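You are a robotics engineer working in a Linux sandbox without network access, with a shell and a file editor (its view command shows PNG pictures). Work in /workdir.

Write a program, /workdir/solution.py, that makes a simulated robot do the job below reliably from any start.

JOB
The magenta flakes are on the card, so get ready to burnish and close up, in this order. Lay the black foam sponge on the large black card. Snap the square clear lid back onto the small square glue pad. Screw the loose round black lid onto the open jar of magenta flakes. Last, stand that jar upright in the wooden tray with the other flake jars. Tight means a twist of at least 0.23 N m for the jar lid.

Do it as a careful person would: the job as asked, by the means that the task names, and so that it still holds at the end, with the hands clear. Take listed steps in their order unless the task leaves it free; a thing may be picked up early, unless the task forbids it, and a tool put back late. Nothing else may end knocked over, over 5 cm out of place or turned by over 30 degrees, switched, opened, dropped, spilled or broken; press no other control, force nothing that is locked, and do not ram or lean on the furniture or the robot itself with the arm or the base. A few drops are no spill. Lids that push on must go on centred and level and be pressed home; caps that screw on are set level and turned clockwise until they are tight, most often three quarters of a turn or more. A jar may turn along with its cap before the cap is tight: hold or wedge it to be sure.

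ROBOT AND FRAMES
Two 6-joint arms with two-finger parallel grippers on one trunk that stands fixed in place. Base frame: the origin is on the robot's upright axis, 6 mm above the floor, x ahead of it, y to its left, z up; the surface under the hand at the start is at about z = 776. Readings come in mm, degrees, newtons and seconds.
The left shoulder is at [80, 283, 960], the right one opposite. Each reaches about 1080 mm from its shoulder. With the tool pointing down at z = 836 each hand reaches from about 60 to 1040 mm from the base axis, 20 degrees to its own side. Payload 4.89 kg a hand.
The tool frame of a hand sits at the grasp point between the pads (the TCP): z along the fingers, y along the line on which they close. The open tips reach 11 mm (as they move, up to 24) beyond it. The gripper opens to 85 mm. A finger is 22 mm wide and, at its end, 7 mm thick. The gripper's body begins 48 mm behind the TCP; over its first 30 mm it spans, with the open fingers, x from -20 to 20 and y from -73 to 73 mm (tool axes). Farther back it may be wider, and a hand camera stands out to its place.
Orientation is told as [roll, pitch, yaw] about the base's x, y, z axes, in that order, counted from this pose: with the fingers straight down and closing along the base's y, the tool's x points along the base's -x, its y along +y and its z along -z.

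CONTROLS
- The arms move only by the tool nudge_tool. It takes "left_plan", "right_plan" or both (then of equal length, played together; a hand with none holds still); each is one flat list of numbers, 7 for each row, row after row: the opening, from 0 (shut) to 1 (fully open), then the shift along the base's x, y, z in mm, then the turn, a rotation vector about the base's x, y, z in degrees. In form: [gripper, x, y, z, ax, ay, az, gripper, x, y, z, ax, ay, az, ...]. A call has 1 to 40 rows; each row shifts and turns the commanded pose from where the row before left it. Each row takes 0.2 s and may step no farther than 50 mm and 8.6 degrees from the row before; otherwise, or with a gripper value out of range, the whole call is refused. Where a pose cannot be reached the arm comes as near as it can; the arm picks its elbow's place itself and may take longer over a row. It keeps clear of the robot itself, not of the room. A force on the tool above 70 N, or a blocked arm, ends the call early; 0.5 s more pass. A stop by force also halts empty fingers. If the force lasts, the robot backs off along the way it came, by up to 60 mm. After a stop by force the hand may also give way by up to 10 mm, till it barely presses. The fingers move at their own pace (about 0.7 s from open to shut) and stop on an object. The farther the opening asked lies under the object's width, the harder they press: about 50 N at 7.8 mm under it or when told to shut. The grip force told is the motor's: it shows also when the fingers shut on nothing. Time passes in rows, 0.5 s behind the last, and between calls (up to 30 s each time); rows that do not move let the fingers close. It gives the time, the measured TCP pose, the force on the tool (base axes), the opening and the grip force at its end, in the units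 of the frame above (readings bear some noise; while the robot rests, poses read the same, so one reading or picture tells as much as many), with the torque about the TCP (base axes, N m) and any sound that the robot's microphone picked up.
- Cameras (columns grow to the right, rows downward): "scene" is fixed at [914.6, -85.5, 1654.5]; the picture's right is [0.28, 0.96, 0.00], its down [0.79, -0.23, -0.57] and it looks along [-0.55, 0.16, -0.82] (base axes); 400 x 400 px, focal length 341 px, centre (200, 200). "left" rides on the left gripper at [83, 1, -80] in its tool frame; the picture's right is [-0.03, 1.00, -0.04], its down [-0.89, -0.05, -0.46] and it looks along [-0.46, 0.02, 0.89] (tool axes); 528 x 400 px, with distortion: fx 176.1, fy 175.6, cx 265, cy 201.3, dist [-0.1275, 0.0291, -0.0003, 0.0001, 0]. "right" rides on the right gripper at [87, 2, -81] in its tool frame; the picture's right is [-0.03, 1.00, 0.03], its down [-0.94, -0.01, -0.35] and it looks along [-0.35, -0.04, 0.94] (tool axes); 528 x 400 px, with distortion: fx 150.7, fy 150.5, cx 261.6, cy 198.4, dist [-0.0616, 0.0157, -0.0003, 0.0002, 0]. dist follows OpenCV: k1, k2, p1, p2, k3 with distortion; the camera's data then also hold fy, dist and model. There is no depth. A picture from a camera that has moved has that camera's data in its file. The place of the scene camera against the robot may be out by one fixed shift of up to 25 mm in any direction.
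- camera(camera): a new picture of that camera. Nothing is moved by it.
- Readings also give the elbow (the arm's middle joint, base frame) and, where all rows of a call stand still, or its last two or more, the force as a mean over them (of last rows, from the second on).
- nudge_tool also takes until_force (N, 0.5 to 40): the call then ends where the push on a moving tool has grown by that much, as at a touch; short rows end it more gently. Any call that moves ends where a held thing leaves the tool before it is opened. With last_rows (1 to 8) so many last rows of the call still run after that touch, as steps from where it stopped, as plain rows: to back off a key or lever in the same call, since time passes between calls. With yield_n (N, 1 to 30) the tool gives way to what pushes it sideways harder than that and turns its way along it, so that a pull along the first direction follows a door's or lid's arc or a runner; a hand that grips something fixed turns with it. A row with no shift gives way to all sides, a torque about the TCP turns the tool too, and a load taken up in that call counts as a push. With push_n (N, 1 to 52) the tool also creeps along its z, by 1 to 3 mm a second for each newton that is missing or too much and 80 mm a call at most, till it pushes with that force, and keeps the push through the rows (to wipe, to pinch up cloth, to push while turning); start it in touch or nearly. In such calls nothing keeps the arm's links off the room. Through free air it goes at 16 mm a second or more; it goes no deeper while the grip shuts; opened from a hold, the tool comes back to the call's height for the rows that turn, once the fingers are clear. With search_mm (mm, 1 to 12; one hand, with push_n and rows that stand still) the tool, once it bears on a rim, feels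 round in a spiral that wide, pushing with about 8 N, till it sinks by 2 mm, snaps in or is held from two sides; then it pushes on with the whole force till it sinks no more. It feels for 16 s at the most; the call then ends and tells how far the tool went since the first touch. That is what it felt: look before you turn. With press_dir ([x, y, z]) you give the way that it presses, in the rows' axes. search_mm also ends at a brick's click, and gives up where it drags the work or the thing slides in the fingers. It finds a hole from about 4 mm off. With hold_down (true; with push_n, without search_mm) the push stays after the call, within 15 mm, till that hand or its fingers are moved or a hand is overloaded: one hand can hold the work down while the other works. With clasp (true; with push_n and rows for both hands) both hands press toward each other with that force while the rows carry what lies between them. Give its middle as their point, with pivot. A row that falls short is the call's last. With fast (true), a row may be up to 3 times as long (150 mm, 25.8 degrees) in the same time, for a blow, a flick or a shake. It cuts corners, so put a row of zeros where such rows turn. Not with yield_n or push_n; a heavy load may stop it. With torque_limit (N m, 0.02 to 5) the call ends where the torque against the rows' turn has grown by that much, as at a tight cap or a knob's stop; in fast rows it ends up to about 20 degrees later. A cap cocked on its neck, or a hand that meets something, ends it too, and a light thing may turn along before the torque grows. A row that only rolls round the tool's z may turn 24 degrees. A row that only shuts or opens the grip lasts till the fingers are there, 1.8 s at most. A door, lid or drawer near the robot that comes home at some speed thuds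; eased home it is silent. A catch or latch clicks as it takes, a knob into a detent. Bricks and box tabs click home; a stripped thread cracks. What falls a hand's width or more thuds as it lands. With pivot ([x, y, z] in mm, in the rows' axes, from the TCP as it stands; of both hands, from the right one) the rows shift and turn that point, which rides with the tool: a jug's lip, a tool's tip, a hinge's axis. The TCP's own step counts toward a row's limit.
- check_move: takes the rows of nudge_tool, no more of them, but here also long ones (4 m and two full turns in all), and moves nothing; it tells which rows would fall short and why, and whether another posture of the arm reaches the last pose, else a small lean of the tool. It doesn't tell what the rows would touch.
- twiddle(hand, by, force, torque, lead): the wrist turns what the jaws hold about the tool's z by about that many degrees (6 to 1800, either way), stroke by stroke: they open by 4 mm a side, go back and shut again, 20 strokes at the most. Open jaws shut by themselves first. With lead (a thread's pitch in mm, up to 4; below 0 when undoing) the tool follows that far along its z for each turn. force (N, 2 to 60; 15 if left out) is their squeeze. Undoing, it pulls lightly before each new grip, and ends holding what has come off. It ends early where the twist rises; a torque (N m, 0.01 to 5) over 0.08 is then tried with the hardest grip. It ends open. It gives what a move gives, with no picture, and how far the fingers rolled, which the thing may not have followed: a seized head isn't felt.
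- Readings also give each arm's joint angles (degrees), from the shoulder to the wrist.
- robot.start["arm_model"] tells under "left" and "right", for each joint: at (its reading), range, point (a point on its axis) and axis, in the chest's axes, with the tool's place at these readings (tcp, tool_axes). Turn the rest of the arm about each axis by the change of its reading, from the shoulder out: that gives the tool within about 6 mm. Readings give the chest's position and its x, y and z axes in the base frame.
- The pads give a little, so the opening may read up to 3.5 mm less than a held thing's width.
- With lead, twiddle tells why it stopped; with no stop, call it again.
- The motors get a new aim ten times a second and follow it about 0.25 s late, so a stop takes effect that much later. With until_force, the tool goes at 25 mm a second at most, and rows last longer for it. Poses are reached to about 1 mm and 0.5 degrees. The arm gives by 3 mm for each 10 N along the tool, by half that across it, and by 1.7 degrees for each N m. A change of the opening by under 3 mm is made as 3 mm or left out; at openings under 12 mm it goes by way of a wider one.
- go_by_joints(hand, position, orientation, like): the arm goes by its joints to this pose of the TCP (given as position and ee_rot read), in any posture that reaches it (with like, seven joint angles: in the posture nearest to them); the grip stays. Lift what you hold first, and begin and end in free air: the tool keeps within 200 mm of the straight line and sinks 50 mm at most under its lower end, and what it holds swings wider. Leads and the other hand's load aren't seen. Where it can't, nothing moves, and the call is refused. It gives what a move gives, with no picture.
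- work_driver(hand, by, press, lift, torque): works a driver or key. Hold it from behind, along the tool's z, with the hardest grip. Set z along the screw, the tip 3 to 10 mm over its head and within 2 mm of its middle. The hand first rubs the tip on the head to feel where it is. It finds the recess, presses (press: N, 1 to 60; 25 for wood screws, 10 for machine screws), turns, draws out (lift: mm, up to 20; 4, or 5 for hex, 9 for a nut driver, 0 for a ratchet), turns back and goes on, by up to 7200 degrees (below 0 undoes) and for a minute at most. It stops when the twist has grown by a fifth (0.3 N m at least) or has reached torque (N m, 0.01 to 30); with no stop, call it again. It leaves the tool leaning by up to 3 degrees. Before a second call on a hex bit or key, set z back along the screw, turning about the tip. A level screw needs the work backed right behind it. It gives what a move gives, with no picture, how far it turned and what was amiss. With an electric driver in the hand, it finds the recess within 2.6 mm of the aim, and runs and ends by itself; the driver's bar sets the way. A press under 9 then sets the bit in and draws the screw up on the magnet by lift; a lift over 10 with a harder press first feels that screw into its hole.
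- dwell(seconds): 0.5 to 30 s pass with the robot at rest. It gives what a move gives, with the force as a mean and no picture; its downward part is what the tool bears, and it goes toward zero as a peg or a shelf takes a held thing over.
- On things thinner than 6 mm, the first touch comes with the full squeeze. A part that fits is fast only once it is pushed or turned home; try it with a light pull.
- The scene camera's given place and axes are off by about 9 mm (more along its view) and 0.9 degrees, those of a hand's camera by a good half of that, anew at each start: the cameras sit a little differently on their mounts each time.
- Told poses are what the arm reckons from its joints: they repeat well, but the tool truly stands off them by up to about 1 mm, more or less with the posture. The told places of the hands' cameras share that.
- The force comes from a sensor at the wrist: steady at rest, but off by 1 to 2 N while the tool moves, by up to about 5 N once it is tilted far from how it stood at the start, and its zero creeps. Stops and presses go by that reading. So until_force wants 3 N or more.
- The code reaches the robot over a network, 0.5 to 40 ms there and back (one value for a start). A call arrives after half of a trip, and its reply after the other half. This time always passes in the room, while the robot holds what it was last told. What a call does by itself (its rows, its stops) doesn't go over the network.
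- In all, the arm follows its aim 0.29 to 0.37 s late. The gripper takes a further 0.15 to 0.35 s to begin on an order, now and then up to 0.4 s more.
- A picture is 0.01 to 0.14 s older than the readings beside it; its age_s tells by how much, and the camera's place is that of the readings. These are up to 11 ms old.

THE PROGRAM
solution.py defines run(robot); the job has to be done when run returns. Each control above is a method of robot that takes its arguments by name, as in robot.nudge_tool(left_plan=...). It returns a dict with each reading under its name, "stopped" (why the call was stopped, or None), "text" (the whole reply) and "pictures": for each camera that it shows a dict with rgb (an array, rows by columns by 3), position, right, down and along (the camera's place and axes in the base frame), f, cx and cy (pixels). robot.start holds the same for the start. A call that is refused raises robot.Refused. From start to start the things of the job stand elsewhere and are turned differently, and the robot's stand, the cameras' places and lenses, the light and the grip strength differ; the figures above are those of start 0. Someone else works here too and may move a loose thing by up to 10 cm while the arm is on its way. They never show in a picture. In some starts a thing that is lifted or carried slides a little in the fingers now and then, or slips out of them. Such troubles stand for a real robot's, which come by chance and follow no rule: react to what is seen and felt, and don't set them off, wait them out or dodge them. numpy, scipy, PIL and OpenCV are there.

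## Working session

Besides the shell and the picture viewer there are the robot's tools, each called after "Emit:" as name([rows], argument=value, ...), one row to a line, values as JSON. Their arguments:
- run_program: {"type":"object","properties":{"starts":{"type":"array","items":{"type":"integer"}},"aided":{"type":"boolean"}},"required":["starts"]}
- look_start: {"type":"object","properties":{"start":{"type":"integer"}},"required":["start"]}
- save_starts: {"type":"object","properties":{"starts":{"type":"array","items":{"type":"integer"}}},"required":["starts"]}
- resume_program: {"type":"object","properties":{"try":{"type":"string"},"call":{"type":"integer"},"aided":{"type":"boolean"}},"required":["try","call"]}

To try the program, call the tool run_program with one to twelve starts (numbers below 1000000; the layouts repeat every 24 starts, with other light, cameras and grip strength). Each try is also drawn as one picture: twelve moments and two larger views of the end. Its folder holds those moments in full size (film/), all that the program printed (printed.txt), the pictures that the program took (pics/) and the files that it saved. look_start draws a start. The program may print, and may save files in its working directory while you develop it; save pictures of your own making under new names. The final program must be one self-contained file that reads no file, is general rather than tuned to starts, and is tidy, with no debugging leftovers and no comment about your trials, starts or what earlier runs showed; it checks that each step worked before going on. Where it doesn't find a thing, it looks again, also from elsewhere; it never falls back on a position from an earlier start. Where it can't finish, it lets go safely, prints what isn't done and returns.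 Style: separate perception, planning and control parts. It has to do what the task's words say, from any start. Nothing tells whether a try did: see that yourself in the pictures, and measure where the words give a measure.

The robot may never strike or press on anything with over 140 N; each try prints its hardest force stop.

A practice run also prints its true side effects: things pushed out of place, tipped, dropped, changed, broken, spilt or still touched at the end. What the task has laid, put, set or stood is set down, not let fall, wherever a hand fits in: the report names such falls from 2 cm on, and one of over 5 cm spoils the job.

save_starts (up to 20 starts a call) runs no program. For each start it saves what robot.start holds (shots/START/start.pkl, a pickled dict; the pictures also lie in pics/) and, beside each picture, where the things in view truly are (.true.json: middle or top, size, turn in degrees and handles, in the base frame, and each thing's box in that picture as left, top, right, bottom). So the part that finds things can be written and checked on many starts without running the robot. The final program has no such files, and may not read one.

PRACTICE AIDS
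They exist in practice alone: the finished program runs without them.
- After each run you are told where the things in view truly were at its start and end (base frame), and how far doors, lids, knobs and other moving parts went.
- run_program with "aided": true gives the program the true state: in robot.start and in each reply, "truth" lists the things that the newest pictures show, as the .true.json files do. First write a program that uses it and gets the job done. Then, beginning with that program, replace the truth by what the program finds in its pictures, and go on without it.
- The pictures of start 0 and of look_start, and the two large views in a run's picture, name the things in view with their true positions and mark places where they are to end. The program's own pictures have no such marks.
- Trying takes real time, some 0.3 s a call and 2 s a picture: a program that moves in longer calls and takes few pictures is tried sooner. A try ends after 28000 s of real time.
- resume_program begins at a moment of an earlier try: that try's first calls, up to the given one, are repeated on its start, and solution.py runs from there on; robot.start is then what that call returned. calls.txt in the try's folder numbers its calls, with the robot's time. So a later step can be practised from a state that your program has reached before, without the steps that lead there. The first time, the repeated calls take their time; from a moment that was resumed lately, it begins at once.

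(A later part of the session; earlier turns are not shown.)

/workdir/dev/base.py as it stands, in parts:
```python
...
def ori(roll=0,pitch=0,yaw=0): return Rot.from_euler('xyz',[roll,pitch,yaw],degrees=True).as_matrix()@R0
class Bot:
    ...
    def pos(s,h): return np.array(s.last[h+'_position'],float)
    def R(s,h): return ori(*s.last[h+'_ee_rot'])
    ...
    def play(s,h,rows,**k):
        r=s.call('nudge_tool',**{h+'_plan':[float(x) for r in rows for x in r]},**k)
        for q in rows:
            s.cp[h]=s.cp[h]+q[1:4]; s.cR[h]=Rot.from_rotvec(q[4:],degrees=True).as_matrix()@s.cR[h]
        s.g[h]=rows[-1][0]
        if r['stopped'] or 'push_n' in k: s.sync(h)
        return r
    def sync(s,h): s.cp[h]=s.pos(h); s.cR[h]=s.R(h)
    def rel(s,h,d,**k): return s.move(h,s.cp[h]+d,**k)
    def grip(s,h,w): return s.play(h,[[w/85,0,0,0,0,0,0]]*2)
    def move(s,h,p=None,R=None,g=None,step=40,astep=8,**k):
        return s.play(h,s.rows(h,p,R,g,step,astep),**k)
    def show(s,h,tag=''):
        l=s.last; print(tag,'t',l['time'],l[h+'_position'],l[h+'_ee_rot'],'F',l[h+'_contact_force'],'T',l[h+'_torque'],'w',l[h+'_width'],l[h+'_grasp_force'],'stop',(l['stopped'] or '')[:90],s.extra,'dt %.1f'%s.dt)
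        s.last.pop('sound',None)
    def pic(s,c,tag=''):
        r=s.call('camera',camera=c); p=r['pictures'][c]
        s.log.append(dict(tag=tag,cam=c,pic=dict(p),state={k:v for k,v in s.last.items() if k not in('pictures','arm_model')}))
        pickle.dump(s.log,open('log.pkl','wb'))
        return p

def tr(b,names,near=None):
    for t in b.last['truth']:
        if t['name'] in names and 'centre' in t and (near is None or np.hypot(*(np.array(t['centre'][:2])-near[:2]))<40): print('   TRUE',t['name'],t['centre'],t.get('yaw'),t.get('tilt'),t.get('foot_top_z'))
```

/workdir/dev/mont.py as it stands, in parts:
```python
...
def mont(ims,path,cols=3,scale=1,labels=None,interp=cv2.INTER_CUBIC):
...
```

```bash
cd /workdir; d=$(ls -d runs/* | tail -1); echo $d; cat $d/printed.txt | cut -c1-250
```

```text
runs/005_start19
 t 65.2 [450.5, 49.2, 841.8] [-0.4, -0.2, -137.7] F [0.0, 0.0, -0.2] T [-0.01, -0.01, -0.03] w 41.7 39.0 stop  {} dt 0.0
touch t 67.2 [450.5, 49.3, 832.1] [-0.3, -0.2, -137.6] F [0.4, 0.0, 0.9] T [-0.01, 0.04, 0.0] w 41.7 39.7 stop stopped in row 7 (right hand): the force on the tool changed by as much as was asked; the  {} dt 5.6
regrip t 74.5 [450.1, 49.0, 832.3] [-0.3, 0.2, 142.1] F [-0.2, 0.1, 0.3] T [-0.01, -0.05, 0.0] w 42.0 39.8 stop  {} dt 7.2
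press t 76.2 [451.6, 50.4, 832.4] [-0.5, 0.3, 142.2] F [-6.3, -4.5, 43.3] T [-0.22, 0.23, 0.0] w 42.0 40.1 stop  {} dt 5.6
turn t 77.6 [453.0, 51.3, 832.2] [-0.6, 0.1, 130.6] F [-3.3, -2.9, 42.8] T [-0.17, 0.02, 0.13] w 42.0 39.3 stop  {} dt 5.0
   TRUE magenta flake jar [453.0, 51.0, 803.0] 2.0 0 [789.0, 816.0]
   TRUE jar lid [453.0, 51.0, 813.0] 46.0 0 [807.0, 818.0]
turn t 79.1 [453.3, 51.5, 832.1] [-0.9, -0.1, 118.3] F [0.0, -0.1, 41.4] T [-0.13, -0.05, 0.16] w 42.0 40.5 stop  {} dt 5.3
   TRUE magenta flake jar [453.0, 52.0, 803.0] -7.0 0 [789.0, 816.0]
   TRUE jar lid [453.0, 52.0, 813.0] 34.0 0 [807.0, 818.0]
turn t 80.6 [453.3, 51.5, 832.0] [-1.0, -0.2, 106.6] F [0.2, -0.4, 42.0] T [0.0, -0.02, 0.18] w 42.0 39.6 stop  {} dt 4.9
   TRUE magenta flake jar [454.0, 51.0, 803.0] -19.0 0 [789.0, 816.0]
   TRUE jar lid [453.0, 51.0, 813.0] 22.0 0 [807.0, 818.0]
turn t 82.1 [453.2, 51.5, 831.9] [-1.1, -0.3, 94.7] F [0.5, 0.1, 42.1] T [-0.03, 0.01, 0.17] w 42.0 39.8 stop  {} dt 4.8
   TRUE magenta flake jar [453.0, 51.0, 803.0] -31.0 0 [789.0, 816.0]
   TRUE jar lid [453.0, 51.0, 813.0] 10.0 0 [807.0, 818.0]
turn t 83.5 [453.2, 51.4, 831.9] [-1.1, -0.7, 82.5] F [-1.5, 0.5, 42.4] T [-0.08, -0.01, 0.15] w 42.0 39.6 stop  {} dt 4.8
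   TRUE magenta flake jar [453.0, 51.0, 803.0] -43.0 0 [789.0, 816.0]
   TRUE jar lid [453.0, 51.0, 813.0] -2.0 0 [807.0, 818.0]
turn t 85.0 [453.1, 51.8, 831.8] [-1.0, -0.6, 70.7] F [-0.3, -2.1, 41.7] T [0.01, 0.02, 0.16] w 42.0 40.1 stop  {} dt 4.8
   TRUE magenta flake jar [453.0, 52.0, 803.0] -55.0 0 [789.0, 816.0]
   TRUE jar lid [453.0, 52.0, 813.0] -14.0 0 [807.0, 818.0]
turn t 86.5 [453.3, 51.4, 831.7] [-0.7, -0.8, 58.5] F [-1.2, -2.3, 42.4] T [-0.08, -0.05, 0.14] w 42.0 40.0 stop  {} dt 5.5
   TRUE magenta flake jar [453.0, 51.0, 803.0] -67.0 0 [789.0, 816.0]
   TRUE jar lid [453.0, 51.0, 813.0] -26.0 0 [807.0, 818.0]
turn t 88.2 [453.1, 51.6, 831.7] [-0.4, -1.1, 46.5] F [0.9, 1.6, 39.5] T [-0.1, -0.15, 0.15] w 42.0 39.5 stop  {} dt 5.4
   TRUE magenta flake jar [453.0, 52.0, 803.0] -79.0 0 [789.0, 816.0]
   TRUE jar lid [453.0, 52.0, 813.0] -38.0 0 [807.0, 818.0]
turn t 89.9 [453.1, 51.5, 831.5] [-0.4, -1.0, 34.5] F [1.3, 1.6, 38.8] T [-0.14, -0.12, 0.13] w 42.0 40.3 stop  {} dt 5.3
   TRUE magenta flake jar [453.0, 51.0, 803.0] -91.0 0 [789.0, 816.0]
   TRUE jar lid [453.0, 51.0, 813.0] -50.0 0 [807.0, 818.0]
turn t 91.4 [453.1, 51.8, 831.5] [-0.2, -1.1, 22.7] F [1.0, 0.3, 39.7] T [-0.07, 0.03, 0.15] w 42.0 39.7 stop  {} dt 4.7
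   TRUE magenta flake jar [453.0, 52.0, 803.0] -102.0 0 [789.0, 816.0]
   TRUE jar lid [453.0, 52.0, 813.0] -61.0 0 [807.0, 818.0]
lift t 92.2 [450.0, 48.8, 847.4] [-0.3, -0.1, 22.3] F [-0.1, -0.1, -0.1] T [0.01, -0.02, -0.02] w 42.0 39.6 stop  {} dt 2.7
touch mat t 96.3 [575.4, 134.8, 833.8] [-0.3, -0.2, 22.3] F [-0.2, -0.2, 0.9] T [0.04, -0.03, -0.01] w 42.0 39.6 stop stopped in row 10 (right hand): the force on the tool changed by as much as was asked; the {} dt 8.8
press t 97.9 [576.2, 136.2, 833.5] [-0.5, -1.1, 22.3] F [-5.7, -5.8, 37.2] T [-0.15, -0.08, -0.05] w 42.0 39.8 stop  {} dt 6.5
turn t 99.3 [577.2, 137.4, 832.4] [-0.1, -0.8, 10.4] F [-1.9, 0.3, 35.4] T [-0.14, -0.17, 0.09] w 42.0 39.8 stop  {} dt 6.3
   TRUE magenta flake jar [578.0, 137.0, 804.0] -114.0 5 [789.0, 820.0]
   TRUE jar lid [577.0, 137.0, 814.0] -73.0 5 [807.0, 822.0]
turn t 100.8 [577.4, 137.5, 832.4] [0.6, -0.7, -1.4] F [-1.8, -1.4, 34.3] T [0.28, 0.05, 0.12] w 42.0 39.7 stop  {} dt 6.1
   TRUE magenta flake jar [578.0, 138.0, 804.0] -126.0 5 [789.0, 820.0]
   TRUE jar lid [577.0, 137.0, 814.0] -85.0 5 [807.0, 821.0]
turn t 102.3 [576.9, 137.9, 832.4] [1.0, -0.4, -13.4] F [-3.5, 0.9, 34.0] T [0.4, -0.03, 0.17] w 42.0 39.7 stop  {} dt 6.4
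   TRUE magenta flake jar [578.0, 138.0, 804.0] -138.0 5 [789.0, 820.0]
   TRUE jar lid [577.0, 138.0, 814.0] -97.0 5 [807.0, 822.0]
turn t 103.8 [576.3, 137.9, 832.2] [1.0, -0.1, -25.6] F [-5.0, -0.3, 32.9] T [0.42, -0.04, 0.11] w 42.0 40.1 stop  {} dt 6.0
   TRUE magenta flake jar [577.0, 138.0, 804.0] -150.0 4 [789.0, 820.0]
   TRUE jar lid [576.0, 138.0, 814.0] -109.0 4 [807.0, 822.0]
turn t 105.3 [575.9, 137.9, 831.9] [1.2, 0.1, -37.4] F [-4.1, 0.8, 31.9] T [0.44, -0.09, 0.09] w 42.0 39.8 stop  {} dt 6.4
   TRUE magenta flake jar [577.0, 139.0, 804.0] -161.0 4 [789.0, 819.0]
   TRUE jar lid [576.0, 138.0, 814.0] -120.0 4 [807.0, 822.0]
turn t 106.8 [576.2, 138.1, 832.0] [1.3, 0.6, -49.6] F [-3.7, 1.4, 32.1] T [0.4, -0.15, 0.13] w 42.0 39.4 stop  {} dt 6.2
   TRUE magenta flake jar [577.0, 139.0, 804.0] -173.0 4 [790.0, 819.0]
   TRUE jar lid [576.0, 139.0, 814.0] -132.0 4 [807.0, 822.0]
turn t 108.3 [576.7, 137.9, 831.9] [1.1, 0.8, -61.3] F [-3.1, 1.6, 32.1] T [0.35, -0.17, 0.11] w 42.0 39.6 stop  {} dt 6.3
   TRUE magenta flake jar [577.0, 139.0, 804.0] 175.0 3 [790.0, 819.0]
   TRUE jar lid [577.0, 139.0, 814.0] -144.0 3 [807.0, 821.0]
turn t 109.8 [577.1, 137.9, 831.9] [1.0, 0.8, -73.6] F [-1.3, 1.4, 32.2] T [0.23, -0.24, 0.09] w 42.0 40.1 stop  {} dt 6.1
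   TRUE magenta flake jar [578.0, 138.0, 805.0] 163.0 3 [790.0, 819.0]
   TRUE jar lid [577.0, 138.0, 814.0] -156.0 3 [808.0, 821.0]
```

```bash
cd /workdir; cat dev/base.py > solution.py; cat >> solution.py <<'EOF'
def Rx(a): return Rot.from_euler('x',a,degrees=True).as_matrix()
def run(robot):
    b=Bot(robot); z=789; h='left'; o='right'; N=['jar lid','magenta flake jar']
    b.move(o,[500,-380,z+200],ori())
    b.move(h,[488,-58,z+80],ori(yaw=90),g=60/85); b.show(h); print(b.last['text'])
    b.move(h,[488,-58,z+22.7+2],step=20); 
    b.grip(h,0); b.show(h,'grip'); 
    b.rel(h,[0,0,35],step=20); b.show(h,'lift');
    b.move(h,[450,50,z+60]);b.pic(h,'over'); tr(b,N,b.pos(h))
    b.rel(h,[0,0,-22],step=2,until_force=4); b.show(h,'touch'); b.pic(h,'touch'); tr(b,N,b.pos(h))
    b.rel(h,[0,0,-10],step=5); b.show(h,'press')
    b.play(h,[[0,0,0,0,0,0,-20]]*12,torque_limit=0.3); b.show(h,'turn'); b.pic(h,'turn'); tr(b,N,b.pos(h))
    b.rel(h,[0,0,8]); b.grip(h,54); b.show(h,'open')
    b.play(h,[[54/85,0,0,0,0,0,20]]*11); b.grip(h,0); b.show(h,'regrip'); b.rel(h,[0,0,-11])
    b.play(h,[[0,0,0,0,0,0,-20]]*8,torque_limit=0.3); b.show(h,'turn'); b.pic(h,'turn'); tr(b,N,b.pos(h))
    b.rel(h,[0,0,50],step=15); b.show(h,'lift')
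    P=np.array([480,0,z+52.])   # pad centre on the jar's axis
    T=Rx(-30); ax=T@[0,0,1.]
    b.move(h,P+ax*39,T@ori(yaw=-90)); b.show(h,'tilt'); print(b.last['left_joint angles'])
    Rh=Rx(60)@ori(yaw=-90); zt=Rh[:,2]
    b.move(o,P-zt*130+[0,0,60],Rh,g=62/85); b.show(o,'pre'); print(b.last['right_joint angles'])
    b.move(o,P-zt*70,Rh); b.show(o,'pre'); b.pic(o,'pre'); b.pic('scene');tr(b,N,b.pos(h))
    rows=b.rows(o,P-zt*13,Rh,step=10)
    print(robot.check_move(right_plan=[float(x) for r in rows for x in r])['text'])
    b.play(o,rows); b.show(o,'in'); print(P-zt*13); b.pic(o,'in'); b.pic(h,'in'); b.pic('scene')
    b.grip(o,0); b.show(o,'grip'); b.show(h); b.pic(o,'grip');tr(b,N,b.pos(h))
    for i in range(12):
        b.play(h,[[0,0,0,0,*(-ax*1.5)]]*2); b.show(h,'tight'); b.pic(o); tr(b,N,b.pos(h))
        t=np.dot(b.last[h+'_torque'],ax); print('   twist',t,np.dot(b.last[o+'_torque'],ax))
        if t>0.4: break
EOF
```

```text
(no output)
```

Emit:
run_program(starts=[19], aided=true)

```text
start 19: the program ran to its end; ended at 46 s after 44 calls; force stops 0; side effects: magenta jar is still touched; magenta jar/cap is still touched; picture: runs/006_start19/film.png
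truly, at the start (base frame, mm): burnishing sponge middle [841.0, 282.0, 805.0]; large black card middle [731.0, -22.0, 792.0], its own corners [[600.0, 99.0, 792.0], [650.0, -182.0, 792.0], [863.0, -144.0, 793.0], [812.0, 138.0, 792.0]], 100% lying open; mini stamp pad middle [416.0, -181.0, 797.0], turned 129.0 degrees; magenta flake jar middle [450.0, 50.0, 803.0], turned -107.0 degrees; wooden jar tray top [493.0, 224.0, 793.0], turned -66.0 degrees; glue pen middle [720.0, -278.0, 798.0], turned -89.0 degrees; ring stamp middle [664.0, 303.0, 814.0], turned -62.0 degrees; jar lid middle [517.0, 235.0, 817.0], turned -83.0 degrees; pad lid middle [506.0, -283.0, 796.0], turned -131.0 degrees; jar lid middle [496.0, 283.0, 817.0], turned -108.0 degrees; silver flake jar middle [517.0, 235.0, 807.0], turned -83.0 degrees; pen cap middle [768.0, -278.0, 798.0], turned -89.0 degrees; soft mop brush middle [588.0, 384.0, 798.0], turned -2.0 degrees; wooden jar tray middle [493.0, 224.0, 798.0], turned -66.0 degrees; jar lid middle [447.0, 261.0, 817.0], turned -33.0 degrees; jar lid middle [488.0, -58.0, 795.0], turned -84.0 degrees
truly, at the end (base frame, mm): burnishing sponge middle [841.0, 282.0, 805.0]; large black card middle [731.0, -22.0, 792.0], its own corners [[600.0, 99.0, 792.0], [650.0, -182.0, 792.0], [863.0, -144.0, 793.0], [812.0, 138.0, 792.0]], 100% lying open; mini stamp pad middle [416.0, -181.0, 797.0], turned 129.0 degrees; magenta flake jar middle [480.0, 6.0, 850.0], turned -172.0 degrees; wooden jar tray top [493.0, 224.0, 793.0], turned -66.0 degrees; jar lid middle [479.0, 11.0, 858.0], turned -145.0 degrees; wooden jar tray middle [493.0, 224.0, 798.0], turned -66.0 degrees; jar lid middle [517.0, 235.0, 817.0], turned -83.0 degrees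; jar lid middle [447.0, 261.0, 817.0], turned -33.0 degrees; jar lid middle [496.0, 283.0, 817.0], turned -108.0 degrees; paper sheet middle [749.0, 10.0, 792.0], its own corners [[616.0, 126.0, 792.0], [670.0, -148.0, 792.0], [881.0, -106.0, 792.0], [828.0, 168.0, 792.0]], 100% lying open; paper sheet middle [758.0, 10.0, 792.0], its own corners [[625.0, 127.0, 792.0], [679.0, -148.0, 792.0], [890.0, -106.0, 795.0], [837.0, 168.0, 792.0]], 100% lying open; ring stamp middle [664.0, 303.0, 814.0], turned -62.0 degrees; glue pen middle [720.0, -278.0, 798.0], turned -89.0 degrees; soft mop brush middle [588.0, 384.0, 798.0], turned -2.0 degrees; pen cap middle [768.0, -278.0, 798.0], turned -89.0 degrees
ke jar [479.0, 6.0, 850.0] -171.0 30 [827.0, 872.0]
   TRUE jar lid [479.0, 11.0, 858.0] -128.0 30 [839.0, 878.0]
every row is in reach
in t 36.9 [480.2, -11.1, 847.7] [0.0, 59.9, -90.0] F [-0.8, 1.2, 3.6] T [-0.51, 0.04, -0.03] w 62.4 0.1 stop  {} dt 6.2
[480.         -11.25833025 847.5       ]
grip t 39.4 [479.4, -11.3, 847.7] [-0.3, 59.9, -90.2] F [-2.3, 0.5, 4.0] T [-0.51, 0.09, 0.03] w 37.5 39.4 stop  {} dt 7.3
 t 39.4 [479.7, 19.7, 874.4] [0.2, -29.9, -89.9] F [1.4, 1.7, 1.5] T [0.04, -0.09, 0.09] w 41.7 39.8 stop  {} dt 7.3
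   TRUE magenta flake jar [479.0, 6.0, 850.0] -171.0 30 [827.0, 872.0]
   TRUE jar lid [479.0, 11.0, 858.0] -128.0 30 [839.0, 878.0]
tight t 40.5 [480.2, 19.8, 874.4] [1.7, -30.0, -93.1] F [0.5, 1.5, 1.2] T [-0.04, -0.04, 0.26] w 41.7 39.3 stop  {} dt 3.2
   TRUE magenta flake jar [480.0, 6.0, 850.0] -171.0 30 [827.0, 872.0]
   TRUE jar lid [480.0, 11.0, 858.0] -131.0 30 [839.0, 878.0]
   twist 0.2051666049839541 -0.08490381056766581
tight t 41.6 [480.3, 19.7, 874.5] [3.6, -29.7, -96.9] F [-0.2, 1.4, -0.1] T [-0.22, 0.05, 0.26] w 41.7 39.6 stop  {} dt 3.1
   TRUE magenta flake jar [480.0, 6.0, 850.0] -171.0 30 [827.0, 872.0]
   TRUE jar lid [480.0, 11.0, 858.0] -134.0 30 [839.0, 878.0]
   twist 0.25016660498395404 -0.18552558883257653
tight t 42.7 [479.9, 19.9, 874.5] [5.5, -29.4, -100.5] F [0.6, 0.5, 0.7] T [-0.09, -0.02, 0.35] w 41.7 39.4 stop  {} dt 3.4
   TRUE magenta flake jar [479.0, 6.0, 850.0] -171.0 30 [827.0, 872.0]
   TRUE jar lid [479.0, 11.0, 858.0] -137.0 30 [839.0, 878.0]
   twist 0.29310889132455353 -0.24150635094610967
tight t 43.8 [480.0, 19.9, 874.4] [6.7, -29.2, -103.4] F [1.8, -0.6, 0.6] T [-0.03, 0.0, 0.39] w 41.7 39.5 stop  {} dt 3.6
   TRUE magenta flake jar [479.0, 7.0, 850.0] -171.0 30 [827.0, 872.0]
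   TRUE jar lid [479.0, 11.0, 858.0] -140.0 30 [839.0, 878.0]
   twist 0.3377499074759311 -0.2871281292110204
tight t 44.9 [480.3, 19.6, 874.5] [8.3, -28.7, -106.5] F [0.7, -0.1, 1.5] T [0.0, 0.13, 0.38] w 41.7 38.9 stop  {} dt 3.3
   TRUE magenta flake jar [480.0, 6.0, 850.0] -172.0 30 [827.0, 872.0]
   TRUE jar lid [480.0, 11.0, 858.0] -142.0 30 [839.0, 878.0]
   twist 0.3940896534380867 -0.3877499074759311
tight t 46.0 [480.0, 19.9, 874.4] [9.9, -28.4, -110.0] F [1.4, 0.0, 0.9] T [-0.08, 0.01, 0.49] w 41.7 39.4 stop  {} dt 3.2
   TRUE magenta flake jar [480.0, 6.0, 850.0] -172.0 30 [827.0, 872.0]
   TRUE jar lid [479.0, 11.0, 858.0] -145.0 30 [839.0, 878.0]
   twist 0.429352447854375 -0.40373066958946424
```

```bash
cd /workdir; d=$(ls -d runs/* | tail -1); echo $d; cat $d/printed.txt | cut -c1-250; cd dev;  python3 -c "
import pickle; from mont import *
L=pickle.load(open('../$d/log.pkl','rb'))
mont([L[i]['pic']['rgb'] for i in (0,1,4,6,7,8)],'../dbg/a.png',3,1)
"
```

```text
runs/006_start19
 t 4.9 [488.2, -58.3, 868.7] [0.2, -0.3, 90.2] F [-0.8, 0.3, -0.2] T [-0.04, -0.1, 0.02] w 60.3 0.0 stop  {} dt 2.1
time: 4.9
left_position: [488.2, -58.3, 868.7]
left_ee_rot: [0.2, -0.3, 90.2]
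left_contact_force: [-0.8, 0.3, -0.2]
left_torque: [-0.04, -0.1, 0.02]
left_width: 60.3
left_grasp_force: 0.0
left_joint angles: [36.2, 28.9, 0.0, 95.4, 124.0, 90.1, 126.3]
left_elbow: [221.9, 293.0, 1331.8]
right_position: [499.9, -379.9, 989.0]
right_ee_rot: [0.0, 0.0, 0.0]
right_contact_force: [-0.2, 0.1, 0.2]
right_torque: [-0.02, -0.01, 0.01]
right_width: 85.2
right_grasp_force: 0.0
right_joint angles: [-12.4, -5.4, 0.0, 118.3, 112.9, 90.0, -12.5]
right_elbow: [21.8, -404.0, 1383.1]
left joints allow a turn about the tool's z of: [300.0, -50.0]
chest position: [0.0, -0.1, 959.9]
chest axes: [[1.0, -0.0001, 0.0001], [0.0001, 1.0, 0.0], [-0.0001, 0.0, 1.0]]
grip t 8.2 [488.2, -58.4, 813.6] [-0.1, -0.1, 90.0] F [-1.0, 0.0, 1.0] T [0.01, -0.13, 0.0] w 42.0 39.6 stop  {} dt 2.3
lift t 9.2 [488.1, -58.5, 848.8] [-0.1, -0.1, 90.0] F [-1.0, 0.1, -0.3] T [0.01, -0.14, 0.0] w 42.0 38.7 stop  {} dt 1.3
   TRUE magenta flake jar [450.0, 50.0, 803.0] -107.0 0 [789.0, 816.0]
   TRUE jar lid [450.0, 50.0, 830.0] -84.0 0 [824.0, 835.0]
touch t 13.0 [450.8, 49.4, 833.7] [-0.1, -0.1, 90.0] F [-1.1, -0.4, 0.4] T [0.03, -0.16, 0.01] w 42.0 39.1 stop stopped in row 10 (left hand): the force on the tool changed by as much as was asked; the  {} dt 5.3
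   TRUE magenta flake jar [450.0, 50.0, 803.0] -107.0 0 [789.0, 816.0]
   TRUE jar lid [450.0, 50.0, 815.0] -84.0 0 [810.0, 821.0]
press t 14.1 [451.1, 49.1, 833.6] [-0.2, -0.1, 90.0] F [-3.1, 1.9, 23.9] T [0.12, 0.02, 0.01] w 42.0 39.3 stop  {} dt 3.2
turn t 17.2 [452.6, 48.7, 832.1] [0.4, 0.0, -149.7] F [2.2, -1.0, 20.3] T [0.12, 0.05, 0.05] w 42.0 39.5 stop  {} dt 9.1
   TRUE magenta flake jar [451.0, 48.0, 803.0] -111.0 0 [789.0, 817.0]
   TRUE jar lid [451.0, 48.0, 814.0] 36.0 0 [808.0, 819.0]
open t 19.3 [450.1, 49.9, 831.1] [0.2, -0.1, -149.8] F [-1.2, 0.0, -0.1] T [0.0, -0.18, -0.01] w 54.0 0.1 stop  {} dt 2.7
regrip t 24.2 [450.5, 49.5, 831.6] [-0.2, -0.1, 70.0] F [-0.8, 0.5, -0.2] T [-0.06, -0.1, 0.01] w 41.7 38.9 stop  {} dt 6.2
turn t 27.3 [452.2, 47.8, 831.0] [0.2, -0.3, -89.5] F [0.9, -2.0, 22.8] T [-0.05, 0.2, 0.13] w 41.7 39.4 stop  {} dt 8.1
   TRUE magenta flake jar [452.0, 48.0, 803.0] -169.0 0 [789.0, 817.0]
   TRUE jar lid [452.0, 48.0, 813.0] -124.0 0 [807.0, 819.0]
lift t 28.8 [450.2, 49.8, 870.8] [0.2, 0.1, -89.8] F [-0.9, -0.3, -0.1] T [0.05, -0.13, 0.01] w 41.7 39.7 stop  {} dt 4.1
tilt t 30.2 [480.2, 19.7, 874.5] [0.1, -30.1, -89.9] F [-1.0, 1.6, 0.6] T [-0.14, -0.11, 0.09] w 41.7 39.7 stop  {} dt 4.9
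[18.2, 18.2, 0.0, 121.3, 149.9, 61.6, -69.1]
pre t 33.6 [480.0, -112.1, 966.1] [-0.3, 59.9, -90.3] F [-1.3, 0.7, 4.1] T [-0.53, -0.01, -0.08] w 62.4 0.1 stop  {} dt 11.1
[-4.9, 5.1, 0.0, 130.7, 127.4, 30.5, 80.4]
pre t 34.9 [480.2, -59.8, 876.1] [-0.1, 59.9, -90.1] F [-0.7, 0.9, 3.6] T [-0.49, 0.05, -0.01] w 62.4 0.1 stop  {} dt 4.1
   TRUE magenta flake jar [479.0, 6.0, 850.0] -171.0 30 [827.0, 872.0]
   TRUE jar lid [479.0, 11.0, 858.0] -128.0 30 [839.0, 878.0]
every row is in reach
in t 36.9 [480.2, -11.1, 847.7] [0.0, 59.9, -90.0] F [-0.8, 1.2, 3.6] T [-0.51, 0.04, -0.03] w 62.4 0.1 stop  {} dt 6.2
[480.         -11.25833025 847.5       ]
grip t 39.4 [479.4, -11.3, 847.7] [-0.3, 59.9, -90.2] F [-2.3, 0.5, 4.0] T [-0.51, 0.09, 0.03] w 37.5 39.4 stop  {} dt 7.3
 t 39.4 [479.7, 19.7, 874.4] [0.2, -29.9, -89.9] F [1.4, 1.7, 1.5] T [0.04, -0.09, 0.09] w 41.7 39.8 stop  {} dt 7.3
   TRUE magenta flake jar [479.0, 6.0, 850.0] -171.0 30 [827.0, 872.0]
   TRUE jar lid [479.0, 11.0, 858.0] -128.0 30 [839.0, 878.0]
tight t 40.5 [480.2, 19.8, 874.4] [1.7, -30.0, -93.1] F [0.5, 1.5, 1.2] T [-0.04, -0.04, 0.26] w 41.7 39.3 stop  {} dt 3.2
   TRUE magenta flake jar [480.0, 6.0, 850.0] -171.0 30 [827.0, 872.0]
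   TRUE jar lid [480.0, 11.0, 858.0] -131.0 30 [839.0, 878.0]
   twist 0.2051666049839541 -0.08490381056766581
tight t 41.6 [480.3, 19.7, 874.5] [3.6, -29.7, -96.9] F [-0.2, 1.4, -0.1] T [-0.22, 0.05, 0.26] w 41.7 39.6 stop  {} dt 3.1
   TRUE magenta flake jar [480.0, 6.0, 850.0] -171.0 30 [827.0, 872.0]
   TRUE jar lid [480.0, 11.0, 858.0] -134.0 30 [839.0, 878.0]
   twist 0.25016660498395404 -0.18552558883257653
tight t 42.7 [479.9, 19.9, 874.5] [5.5, -29.4, -100.5] F [0.6, 0.5, 0.7] T [-0.09, -0.02, 0.35] w 41.7 39.4 stop  {} dt 3.4
   TRUE magenta flake jar [479.0, 6.0, 850.0] -171.0 30 [827.0, 872.0]
   TRUE jar lid [479.0, 11.0, 858.0] -137.0 30 [839.0, 878.0]
   twist 0.29310889132455353 -0.24150635094610967
tight t 43.8 [480.0, 19.9, 874.4] [6.7, -29.2, -103.4] F [1.8, -0.6, 0.6] T [-0.03, 0.0, 0.39] w 41.7 39.5 stop  {} dt 3.6
   TRUE magenta flake jar [479.0, 7.0, 850.0] -171.0 30 [827.0, 872.0]
   TRUE jar lid [479.0, 11.0, 858.0] -140.0 30 [839.0, 878.0]
   twist 0.3377499074759311 -0.2871281292110204
tight t 44.9 [480.3, 19.6, 874.5] [8.3, -28.7, -106.5] F [0.7, -0.1, 1.5] T [0.0, 0.13, 0.38] w 41.7 38.9 stop  {} dt 3.3
   TRUE magenta flake jar [480.0, 6.0, 850.0] -172.0 30 [827.0, 872.0]
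   TRUE jar lid [480.0, 11.0, 858.0] -142.0 30 [839.0, 878.0]
   twist 0.3940896534380867 -0.3877499074759311
tight t 46.0 [480.0, 19.9, 874.4] [9.9, -28.4, -110.0] F [1.4, 0.0, 0.9] T [-0.08, 0.01, 0.49] w 41.7 39.4 stop  {} dt 3.2
   TRUE magenta flake jar [480.0, 6.0, 850.0] -172.0 30 [827.0, 872.0]
   TRUE jar lid [479.0, 11.0, 858.0] -145.0 30 [839.0, 878.0]
   twist 0.429352447854375 -0.40373066958946424
```

View /workdir/dbg/a.png

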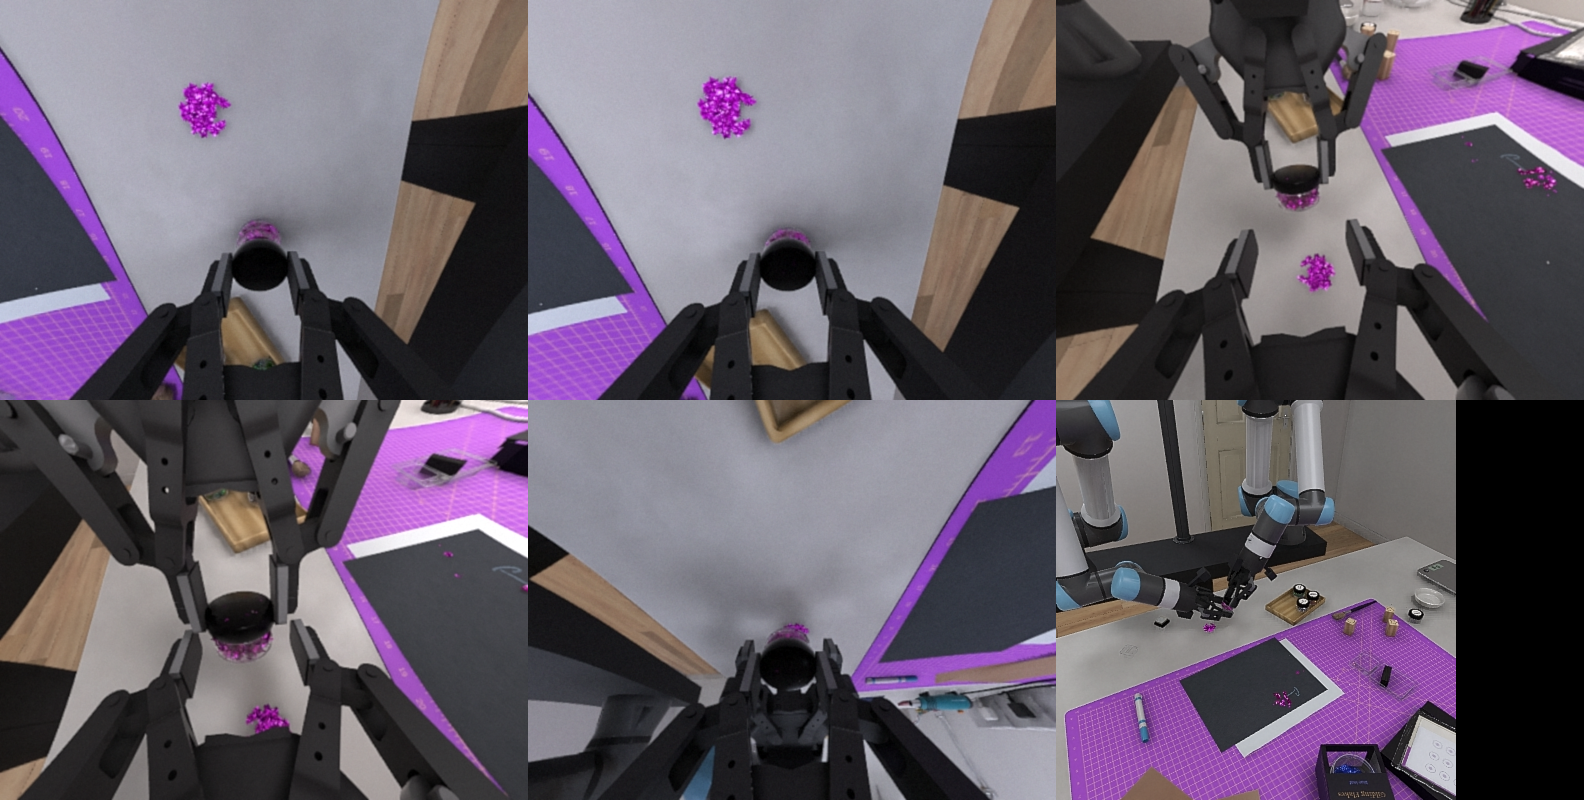

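```bash
cd /workdir/dev;  python3 -c "
import pickle; from mont import *
L=pickle.load(open('../runs/004_start19/log.pkl','rb'))
mont([L[i]['pic']['rgb'] for i in (0,1,2,3,4,-1)],'../dbg/a.png',3,1,[L[i]['tag'] for i in (0,1,2,3,4,-1)])
print([t['name'] for t in L[3]['state']['truth']])
"
```

```text
['burnishing sponge', 'large black card', 'mini stamp pad', 'magenta flake jar', 'wooden jar tray', 'jar lid', 'wooden jar tray', 'jar lid', 'silver flake jar', 'jar lid', 'jar lid', 'gold flake jar', 'ring stamp', 'soft mop brush', 'paper sheet', 'paper sheet']
```

View /workdir/dbg/a.png

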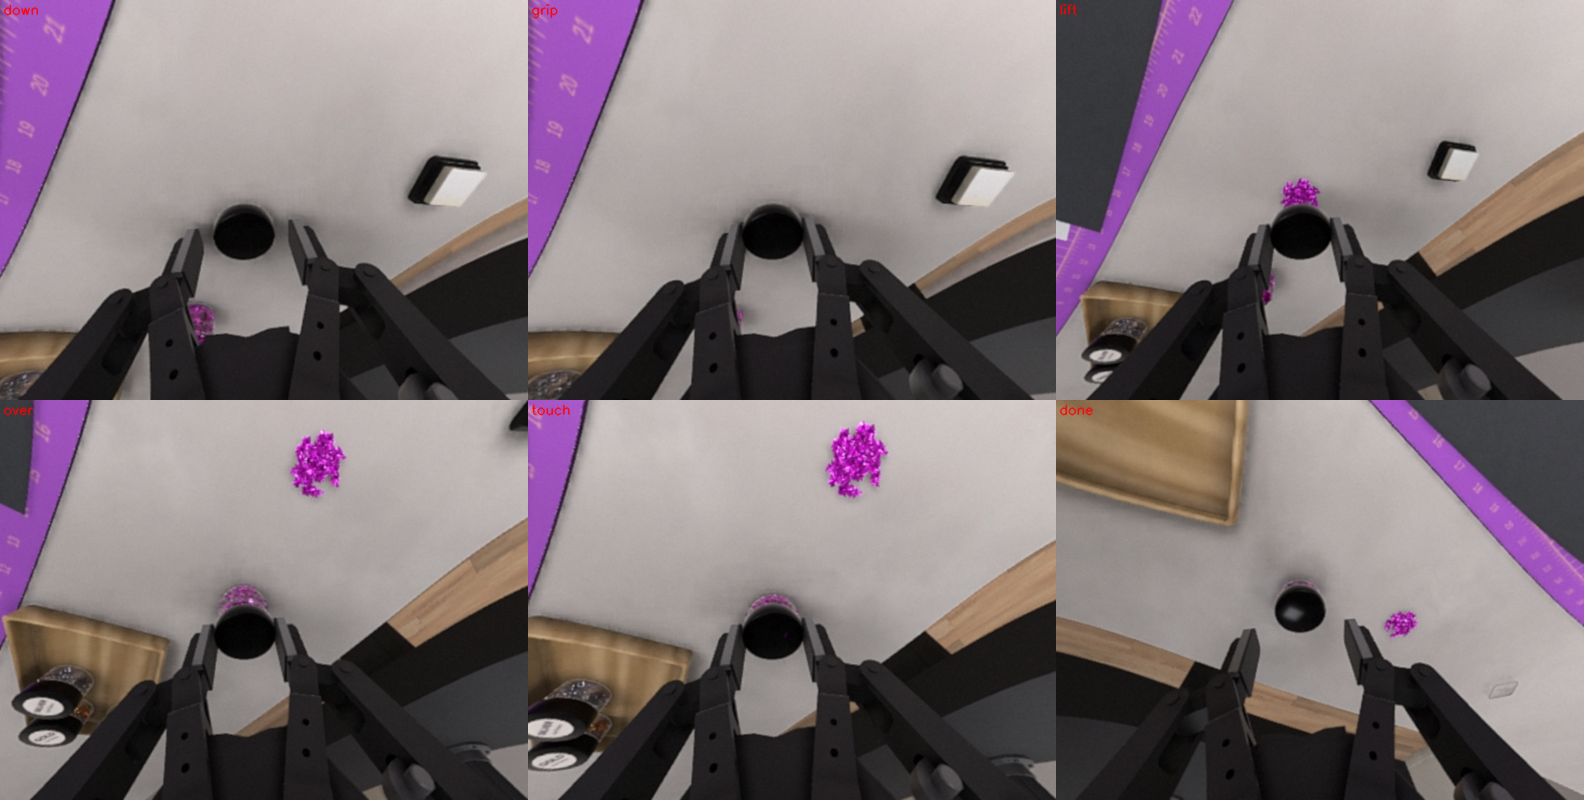

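```bash
cd /workdir; cat dev/base.py > solution.py; cat >> solution.py <<'EOF'
def Rx(a): return Rot.from_euler('x',a,degrees=True).as_matrix()
def run(robot):
    b=Bot(robot); z=789; h='left'; o='right'; N=['jar lid','magenta flake jar']
    T=Rx(-30); ax=T@[0,0,1.]; tot=0
    def step(a):
        nonlocal tot; tot+=a
        b.play(h,[[0,0,0,0,*(-ax*a/2)]]*2+[[0]*7]*2)
        t=np.dot(b.last[h+'_torque'],ax); print('%5.1f twist %.2f %.2f'%(tot,t,np.dot(b.last[o+'_torque'],ax)),b.extra,b.last['stopped']); return t
    for i in range(6): step(-1.5)
    for i in range(30):
        if step(5)>1.6: break
    b.pic(o); tr(b,N,b.pos(h))
EOF
```

```text
(no output)
```

Emit:
resume_program(try="006_start19", call=43, aided=true)

```text
start 19: the program ran to its end; ended at 98 s after 37 calls; force stops 0; side effects: magenta jar is still touched; magenta jar/cap is still touched; picture: runs/007_start19/film.png
truly, at the start (base frame, mm): burnishing sponge middle [841.0, 282.0, 805.0]; large black card middle [731.0, -22.0, 792.0], its own corners [[600.0, 99.0, 792.0], [650.0, -182.0, 792.0], [863.0, -144.0, 793.0], [812.0, 138.0, 792.0]], 100% lying open; mini stamp pad middle [416.0, -181.0, 797.0], turned 129.0 degrees; magenta flake jar middle [450.0, 50.0, 803.0], turned -107.0 degrees; wooden jar tray top [493.0, 224.0, 793.0], turned -66.0 degrees; glue pen middle [720.0, -278.0, 798.0], turned -89.0 degrees; ring stamp middle [664.0, 303.0, 814.0], turned -62.0 degrees; jar lid middle [517.0, 235.0, 817.0], turned -83.0 degrees; pad lid middle [506.0, -283.0, 796.0], turned -131.0 degrees; jar lid middle [496.0, 283.0, 817.0], turned -108.0 degrees; silver flake jar middle [517.0, 235.0, 807.0], turned -83.0 degrees; pen cap middle [768.0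, -278.0, 798.0], turned -89.0 degrees; soft mop brush middle [588.0, 384.0, 798.0], turned -2.0 degrees; wooden jar tray middle [493.0, 224.0, 798.0], turned -66.0 degrees; jar lid middle [447.0, 261.0, 817.0], turned -33.0 degrees; jar lid middle [488.0, -58.0, 795.0], turned -84.0 degrees
truly, at the end (base frame, mm): burnishing sponge middle [841.0, 282.0, 805.0]; large black card middle [731.0, -22.0, 792.0], its own corners [[600.0, 99.0, 792.0], [650.0, -182.0, 792.0], [863.0, -144.0, 793.0], [812.0, 138.0, 792.0]], 100% lying open; mini stamp pad middle [416.0, -181.0, 797.0], turned 129.0 degrees; magenta flake jar middle [477.0, -6.0, 851.0], turned 107.0 degrees; wooden jar tray top [493.0, 224.0, 793.0], turned -66.0 degrees; jar lid middle [477.0, -2.0, 860.0], turned 131.0 degrees; wooden jar tray middle [493.0, 224.0, 798.0], turned -66.0 degrees; jar lid middle [517.0, 235.0, 817.0], turned -83.0 degrees; jar lid middle [447.0, 261.0, 817.0], turned -33.0 degrees; pad lid middle [506.0, -283.0, 796.0], turned -131.0 degrees; paper sheet middle [749.0, 10.0, 792.0], its own corners [[616.0, 126.0, 792.0], [670.0, -148.0, 792.0], [881.0, -106.0, 792.0], [828.0, 168.0, 792.0]], 100% lying open; jar lid middle [496.0, 283.0, 817.0], turned -108.0 degrees; paper sheet middle [758.0, 10.0, 792.0], its own corners [[625.0, 127.0, 792.0], [679.0, -148.0, 792.0], [890.0, -106.0, 795.0], [837.0, 168.0, 792.0]], 100% lying open; glue pen middle [720.0, -278.0, 798.0], turned -89.0 degrees; ring stamp middle [664.0, 303.0, 814.0], turned -62.0 degrees; soft mop brush middle [588.0, 384.0, 798.0], turned -2.0 degrees
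 -1.5 twist 0.13 -0.17 {} None
 -3.0 twist -0.29 0.28 {} None
 -4.5 twist -0.38 0.35 {} None
 -6.0 twist -0.33 0.37 {} None
 -7.5 twist -0.31 0.36 {} None
 -9.0 twist -0.29 0.32 {} None
 -4.0 twist 0.37 -0.31 {} None
  1.0 twist 0.45 -0.37 {} None
  6.0 twist 0.44 -0.39 {} None
 11.0 twist 1.22 -1.05 {} None
 16.0 twist 1.38 -1.26 {} None
 21.0 twist 1.23 -1.14 {} None
 26.0 twist 1.09 -0.97 {} None
 31.0 twist 0.97 -0.92 {} None
 36.0 twist 1.27 -1.14 {} None
 41.0 twist 1.37 -1.21 {} None
 46.0 twist 1.24 -1.10 {} None
 51.0 twist 1.12 -0.99 {} None
 56.0 twist 1.02 -0.90 {} None
 61.0 twist 1.28 -1.19 {} None
 66.0 twist 1.34 -1.22 {} None
 71.0 twist 1.23 -1.14 {} None
 76.0 twist 1.16 -1.09 {} None
 81.0 twist 1.00 -0.92 {} None
 86.0 twist 1.25 -1.19 {} None
 91.0 twist 1.31 -1.20 {} None
 96.0 twist 1.24 -1.15 {} None
101.0 twist 1.18 -1.11 {} None
106.0 twist 1.06 -0.97 {} None
111.0 twist 1.03 -0.89 {} None
116.0 twist 0.92 -0.77 {} None
121.0 twist 0.87 -0.70 {} None
126.0 twist 0.80 -0.60 {} None
131.0 twist 0.75 -0.62 {} None
136.0 twist 0.66 -0.50 {} None
141.0 twist 0.55 -0.37 {} None
   TRUE magenta flake jar [477.0, -6.0, 851.0] 107.0 26 [829.0, 873.0]
   TRUE jar lid [477.0, -2.0, 860.0] 131.0 26 [842.0, 878.0]
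```

```bash
cd /workdir; cat dev/base.py > solution.py; cat >> solution.py <<'EOF'
def get(b,n):
    return [t for t in b.last['truth'] if t['name']==n and 'centre' in t][0]
def run(robot):
    b=Bot(robot); z=789; h='right'
    b.move('left',[500,420,z+200],ori())
    b.move(h,[506,-283,z+60],ori(yaw=-41+12),g=60/85)
    b.move(h,[506,-283,z+24+3],step=10); 
    b.grip(h,30); b.show(h,'grip skew 12'); b.pic(h); tr(b,['pad lid'])
    b.grip(h,55); t=get(b,'pad lid'); b.move(h,[*t['centre'][:2],z+27],ori(yaw=t['yaw']+90)); b.grip(h,30); b.show(h,'grip')
    b.rel(h,[0,0,25],step=15); b.move(h,[416,-181,z+52],ori(yaw=-51)); b.pic(h)
    for dx,dy,da in [(0,0,0),(1.5,0,0),(0,1.5,0),(2.5,0,0),(0,-2.5,0),(4,0,0),(0,0,4),(0,0,-8),(0,0,14)]:
        t=get(b,'mini stamp pad'); R=ori(yaw=t['yaw']-180+da)
        b.move(h,np.array([*t['centre'][:2],z+27+18])+R@[dx,dy,0],R)
        b.rel(h,[0,0,-16],step=2,until_force=4); z1=b.pos(h)[2]; b.rel(h,[0,0,-3]); b.show(h,f'pad {dx} {dy} {da} first {z1}'); b.pic(h); tr(b,['pad lid','mini stamp pad'])
        b.rel(h,[0,0,16]); b.sync(h)
    b.move(h,[506,-283,z+50]); b.rel(h,[0,0,-22]); b.grip(h,60); b.rel(h,[0,0,50])
    b.move(h,[488,-58,z+80],ori(yaw=0),g=60/85)
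    b.move(h,[488,-58,z+22.7+2],step=20); b.grip(h,0); b.rel(h,[0,0,35],step=20); b.move(h,[450,50,z+60]); b.pic(h)
    for dx,dy in [(0,0),(1,0),(0,1.5),(-2,0),(0,-2.5),(3.5,0),(0,5)]:
        t=get(b,'magenta flake jar')
        b.move(h,np.array([*t['centre'][:2],z+56])+[dx,dy,0])
        b.rel(h,[0,0,-16],step=2,until_force=4); z1=b.pos(h)[2]; b.rel(h,[0,0,-4]); b.show(h,f'jar {dx} {dy} first {z1}'); b.pic(h); tr(b,['jar lid','magenta flake jar'],b.pos(h))
        b.rel(h,[0,0,16]); b.sync(h)
EOF
```

```text
(no output)
```

Emit:
run_program(starts=[19], aided=true)

```text
start 19: the program ran to its end; ended at 100 s after 101 calls; force stops 0; side effects: magenta jar/cap is still touched; picture: runs/008_start19/film.png
truly, at the start (base frame, mm): burnishing sponge middle [841.0, 282.0, 805.0]; large black card middle [731.0, -22.0, 792.0], its own corners [[600.0, 99.0, 792.0], [650.0, -182.0, 792.0], [863.0, -144.0, 793.0], [812.0, 138.0, 792.0]], 100% lying open; mini stamp pad middle [416.0, -181.0, 797.0], turned 129.0 degrees; magenta flake jar middle [450.0, 50.0, 803.0], turned -107.0 degrees; wooden jar tray top [493.0, 224.0, 793.0], turned -66.0 degrees; glue pen middle [720.0, -278.0, 798.0], turned -89.0 degrees; ring stamp middle [664.0, 303.0, 814.0], turned -62.0 degrees; jar lid middle [517.0, 235.0, 817.0], turned -83.0 degrees; pad lid middle [506.0, -283.0, 796.0], turned -131.0 degrees; jar lid middle [496.0, 283.0, 817.0], turned -108.0 degrees; silver flake jar middle [517.0, 235.0, 807.0], turned -83.0 degrees; pen cap middle [768.0, -278.0, 798.0], turned -89.0 degrees; soft mop brush middle [588.0, 384.0, 798.0], turned -2.0 degrees; wooden jar tray middle [493.0, 224.0, 798.0], turned -66.0 degrees; jar lid middle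 [447.0, 261.0, 817.0], turned -33.0 degrees; jar lid middle [488.0, -58.0, 795.0], turned -84.0 degrees
truly, at the end (base frame, mm): burnishing sponge middle [841.0, 282.0, 805.0]; large black card middle [731.0, -22.0, 792.0], its own corners [[600.0, 99.0, 792.0], [650.0, -182.0, 792.0], [863.0, -144.0, 793.0], [812.0, 138.0, 792.0]], 100% lying open; mini stamp pad middle [415.0, -180.0, 797.0], turned 134.0 degrees; magenta flake jar middle [453.0, 52.0, 815.0], turned -107.0 degrees; wooden jar tray top [493.0, 224.0, 793.0], turned -66.0 degrees; jar lid middle [453.0, 52.0, 827.0], turned -84.0 degrees; wooden jar tray middle [493.0, 224.0, 798.0], turned -66.0 degrees; jar lid middle [517.0, 235.0, 817.0], turned -83.0 degrees; silver flake jar middle [517.0, 235.0, 807.0], turned -83.0 degrees; jar lid middle [447.0, 261.0, 817.0], turned -33.0 degrees; green flake jar middle [447.0, 261.0, 807.0], turned -33.0 degrees; jar lid middle [496.0, 283.0, 817.0], turned -108.0 degrees; soft mop brush middle [588.0, 384.0, 798.0], turned -2.0 degrees; gold flake jar middle [496.0, 283.0, 807.0], turned -108.0 degrees; heart stamp middle [664.0, 440.0, 814.0], turned -133.0 degrees; ring stamp middle [664.0, 303.0, 814.0], turned -62.0 degrees
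0, 797.0] 134.0 0 [789.0, 804.0]
   TRUE pad lid [417.0, -179.0, 805.0] -132.0 1 [798.0, 811.0]
pad 0 0 -8 first 825.3 t 49.3 [416.3, -178.6, 825.1] [0.4, 0.1, -53.6] F [-1.3, -0.7, 8.6] T [0.05, 0.08, 0.02] w 34.8 23.2 stop  {} dt 1.0
   TRUE mini stamp pad [416.0, -180.0, 797.0] 134.0 0 [789.0, 804.0]
   TRUE pad lid [417.0, -179.0, 805.0] -144.0 0 [798.0, 811.0]
pad 0 0 14 first 831.3 t 53.5 [416.5, -179.7, 831.2] [0.0, 0.0, -32.2] F [-0.6, -0.3, 8.5] T [0.03, 0.1, 0.01] w 34.8 23.2 stop  {} dt 0.9
   TRUE mini stamp pad [416.0, -180.0, 797.0] 134.0 0 [789.0, 804.0]
   TRUE pad lid [418.0, -181.0, 811.0] -122.0 1 [804.0, 817.0]
jar 0 0 first 834.3 t 70.8 [450.3, 49.9, 834.2] [0.3, 0.1, 0.2] F [-1.0, -1.0, 9.4] T [0.0, 0.06, -0.01] w 42.0 39.5 stop  {} dt 2.3
   TRUE magenta flake jar [450.0, 50.0, 803.0] -107.0 0 [789.0, 816.0]
   TRUE jar lid [450.0, 50.0, 815.0] -84.0 0 [810.0, 821.0]
jar 1 0 first 834.3 t 75.5 [451.3, 49.6, 834.2] [0.3, 0.1, 0.2] F [-1.4, -1.4, 10.1] T [0.05, 0.01, 0.01] w 42.0 39.6 stop  {} dt 1.0
   TRUE magenta flake jar [451.0, 50.0, 803.0] -107.0 0 [789.0, 816.0]
   TRUE jar lid [451.0, 50.0, 815.0] -84.0 0 [810.0, 821.0]
jar 0 1.5 first 834.4 t 80.2 [451.7, 50.0, 834.3] [0.3, 0.1, 0.2] F [-1.4, -1.2, 9.3] T [0.04, -0.02, 0.01] w 42.0 39.3 stop  {} dt 1.3
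   TRUE magenta flake jar [452.0, 50.0, 803.0] -107.0 0 [789.0, 816.0]
   TRUE jar lid [452.0, 50.0, 815.0] -84.0 0 [810.0, 821.0]
jar -2 0 first 834.4 t 84.8 [449.5, 49.8, 834.3] [0.3, 0.1, 0.2] F [-1.6, -1.5, 9.8] T [0.04, -0.05, 0.01] w 42.0 39.5 stop  {} dt 1.0
   TRUE magenta flake jar [449.0, 50.0, 803.0] -107.0 0 [789.0, 816.0]
   TRUE jar lid [449.0, 50.0, 815.0] -84.0 0 [810.0, 821.0]
jar 0 -2.5 first 834.4 t 89.5 [449.2, 47.1, 834.3] [0.3, 0.1, 0.2] F [-1.8, -1.1, 9.7] T [-0.01, -0.06, 0.01] w 42.0 39.7 stop  {} dt 1.1
   TRUE magenta flake jar [449.0, 47.0, 803.0] -107.0 0 [789.0, 816.0]
   TRUE jar lid [449.0, 47.0, 815.0] -84.0 0 [810.0, 821.0]
jar 3.5 0 first 834.1 t 94.2 [453.0, 47.4, 834.0] [0.3, 0.1, 0.2] F [-1.1, -1.2, 9.9] T [0.01, 0.04, 0.0] w 42.0 40.2 stop  {} dt 1.0
   TRUE magenta flake jar [453.0, 47.0, 803.0] -107.0 0 [789.0, 816.0]
   TRUE jar lid [453.0, 47.0, 815.0] -84.0 0 [810.0, 821.0]
jar 0 5 first 834.1 t 99.0 [453.3, 52.7, 834.1] [0.3, 0.1, 0.2] F [-1.2, -1.7, 10.0] T [0.07, 0.01, 0.01] w 42.0 39.7 stop  {} dt 1.0
   TRUE magenta flake jar [453.0, 53.0, 803.0] -107.0 0 [789.0, 816.0]
   TRUE jar lid [453.0, 53.0, 815.0] -84.0 0 [810.0, 821.0]
```

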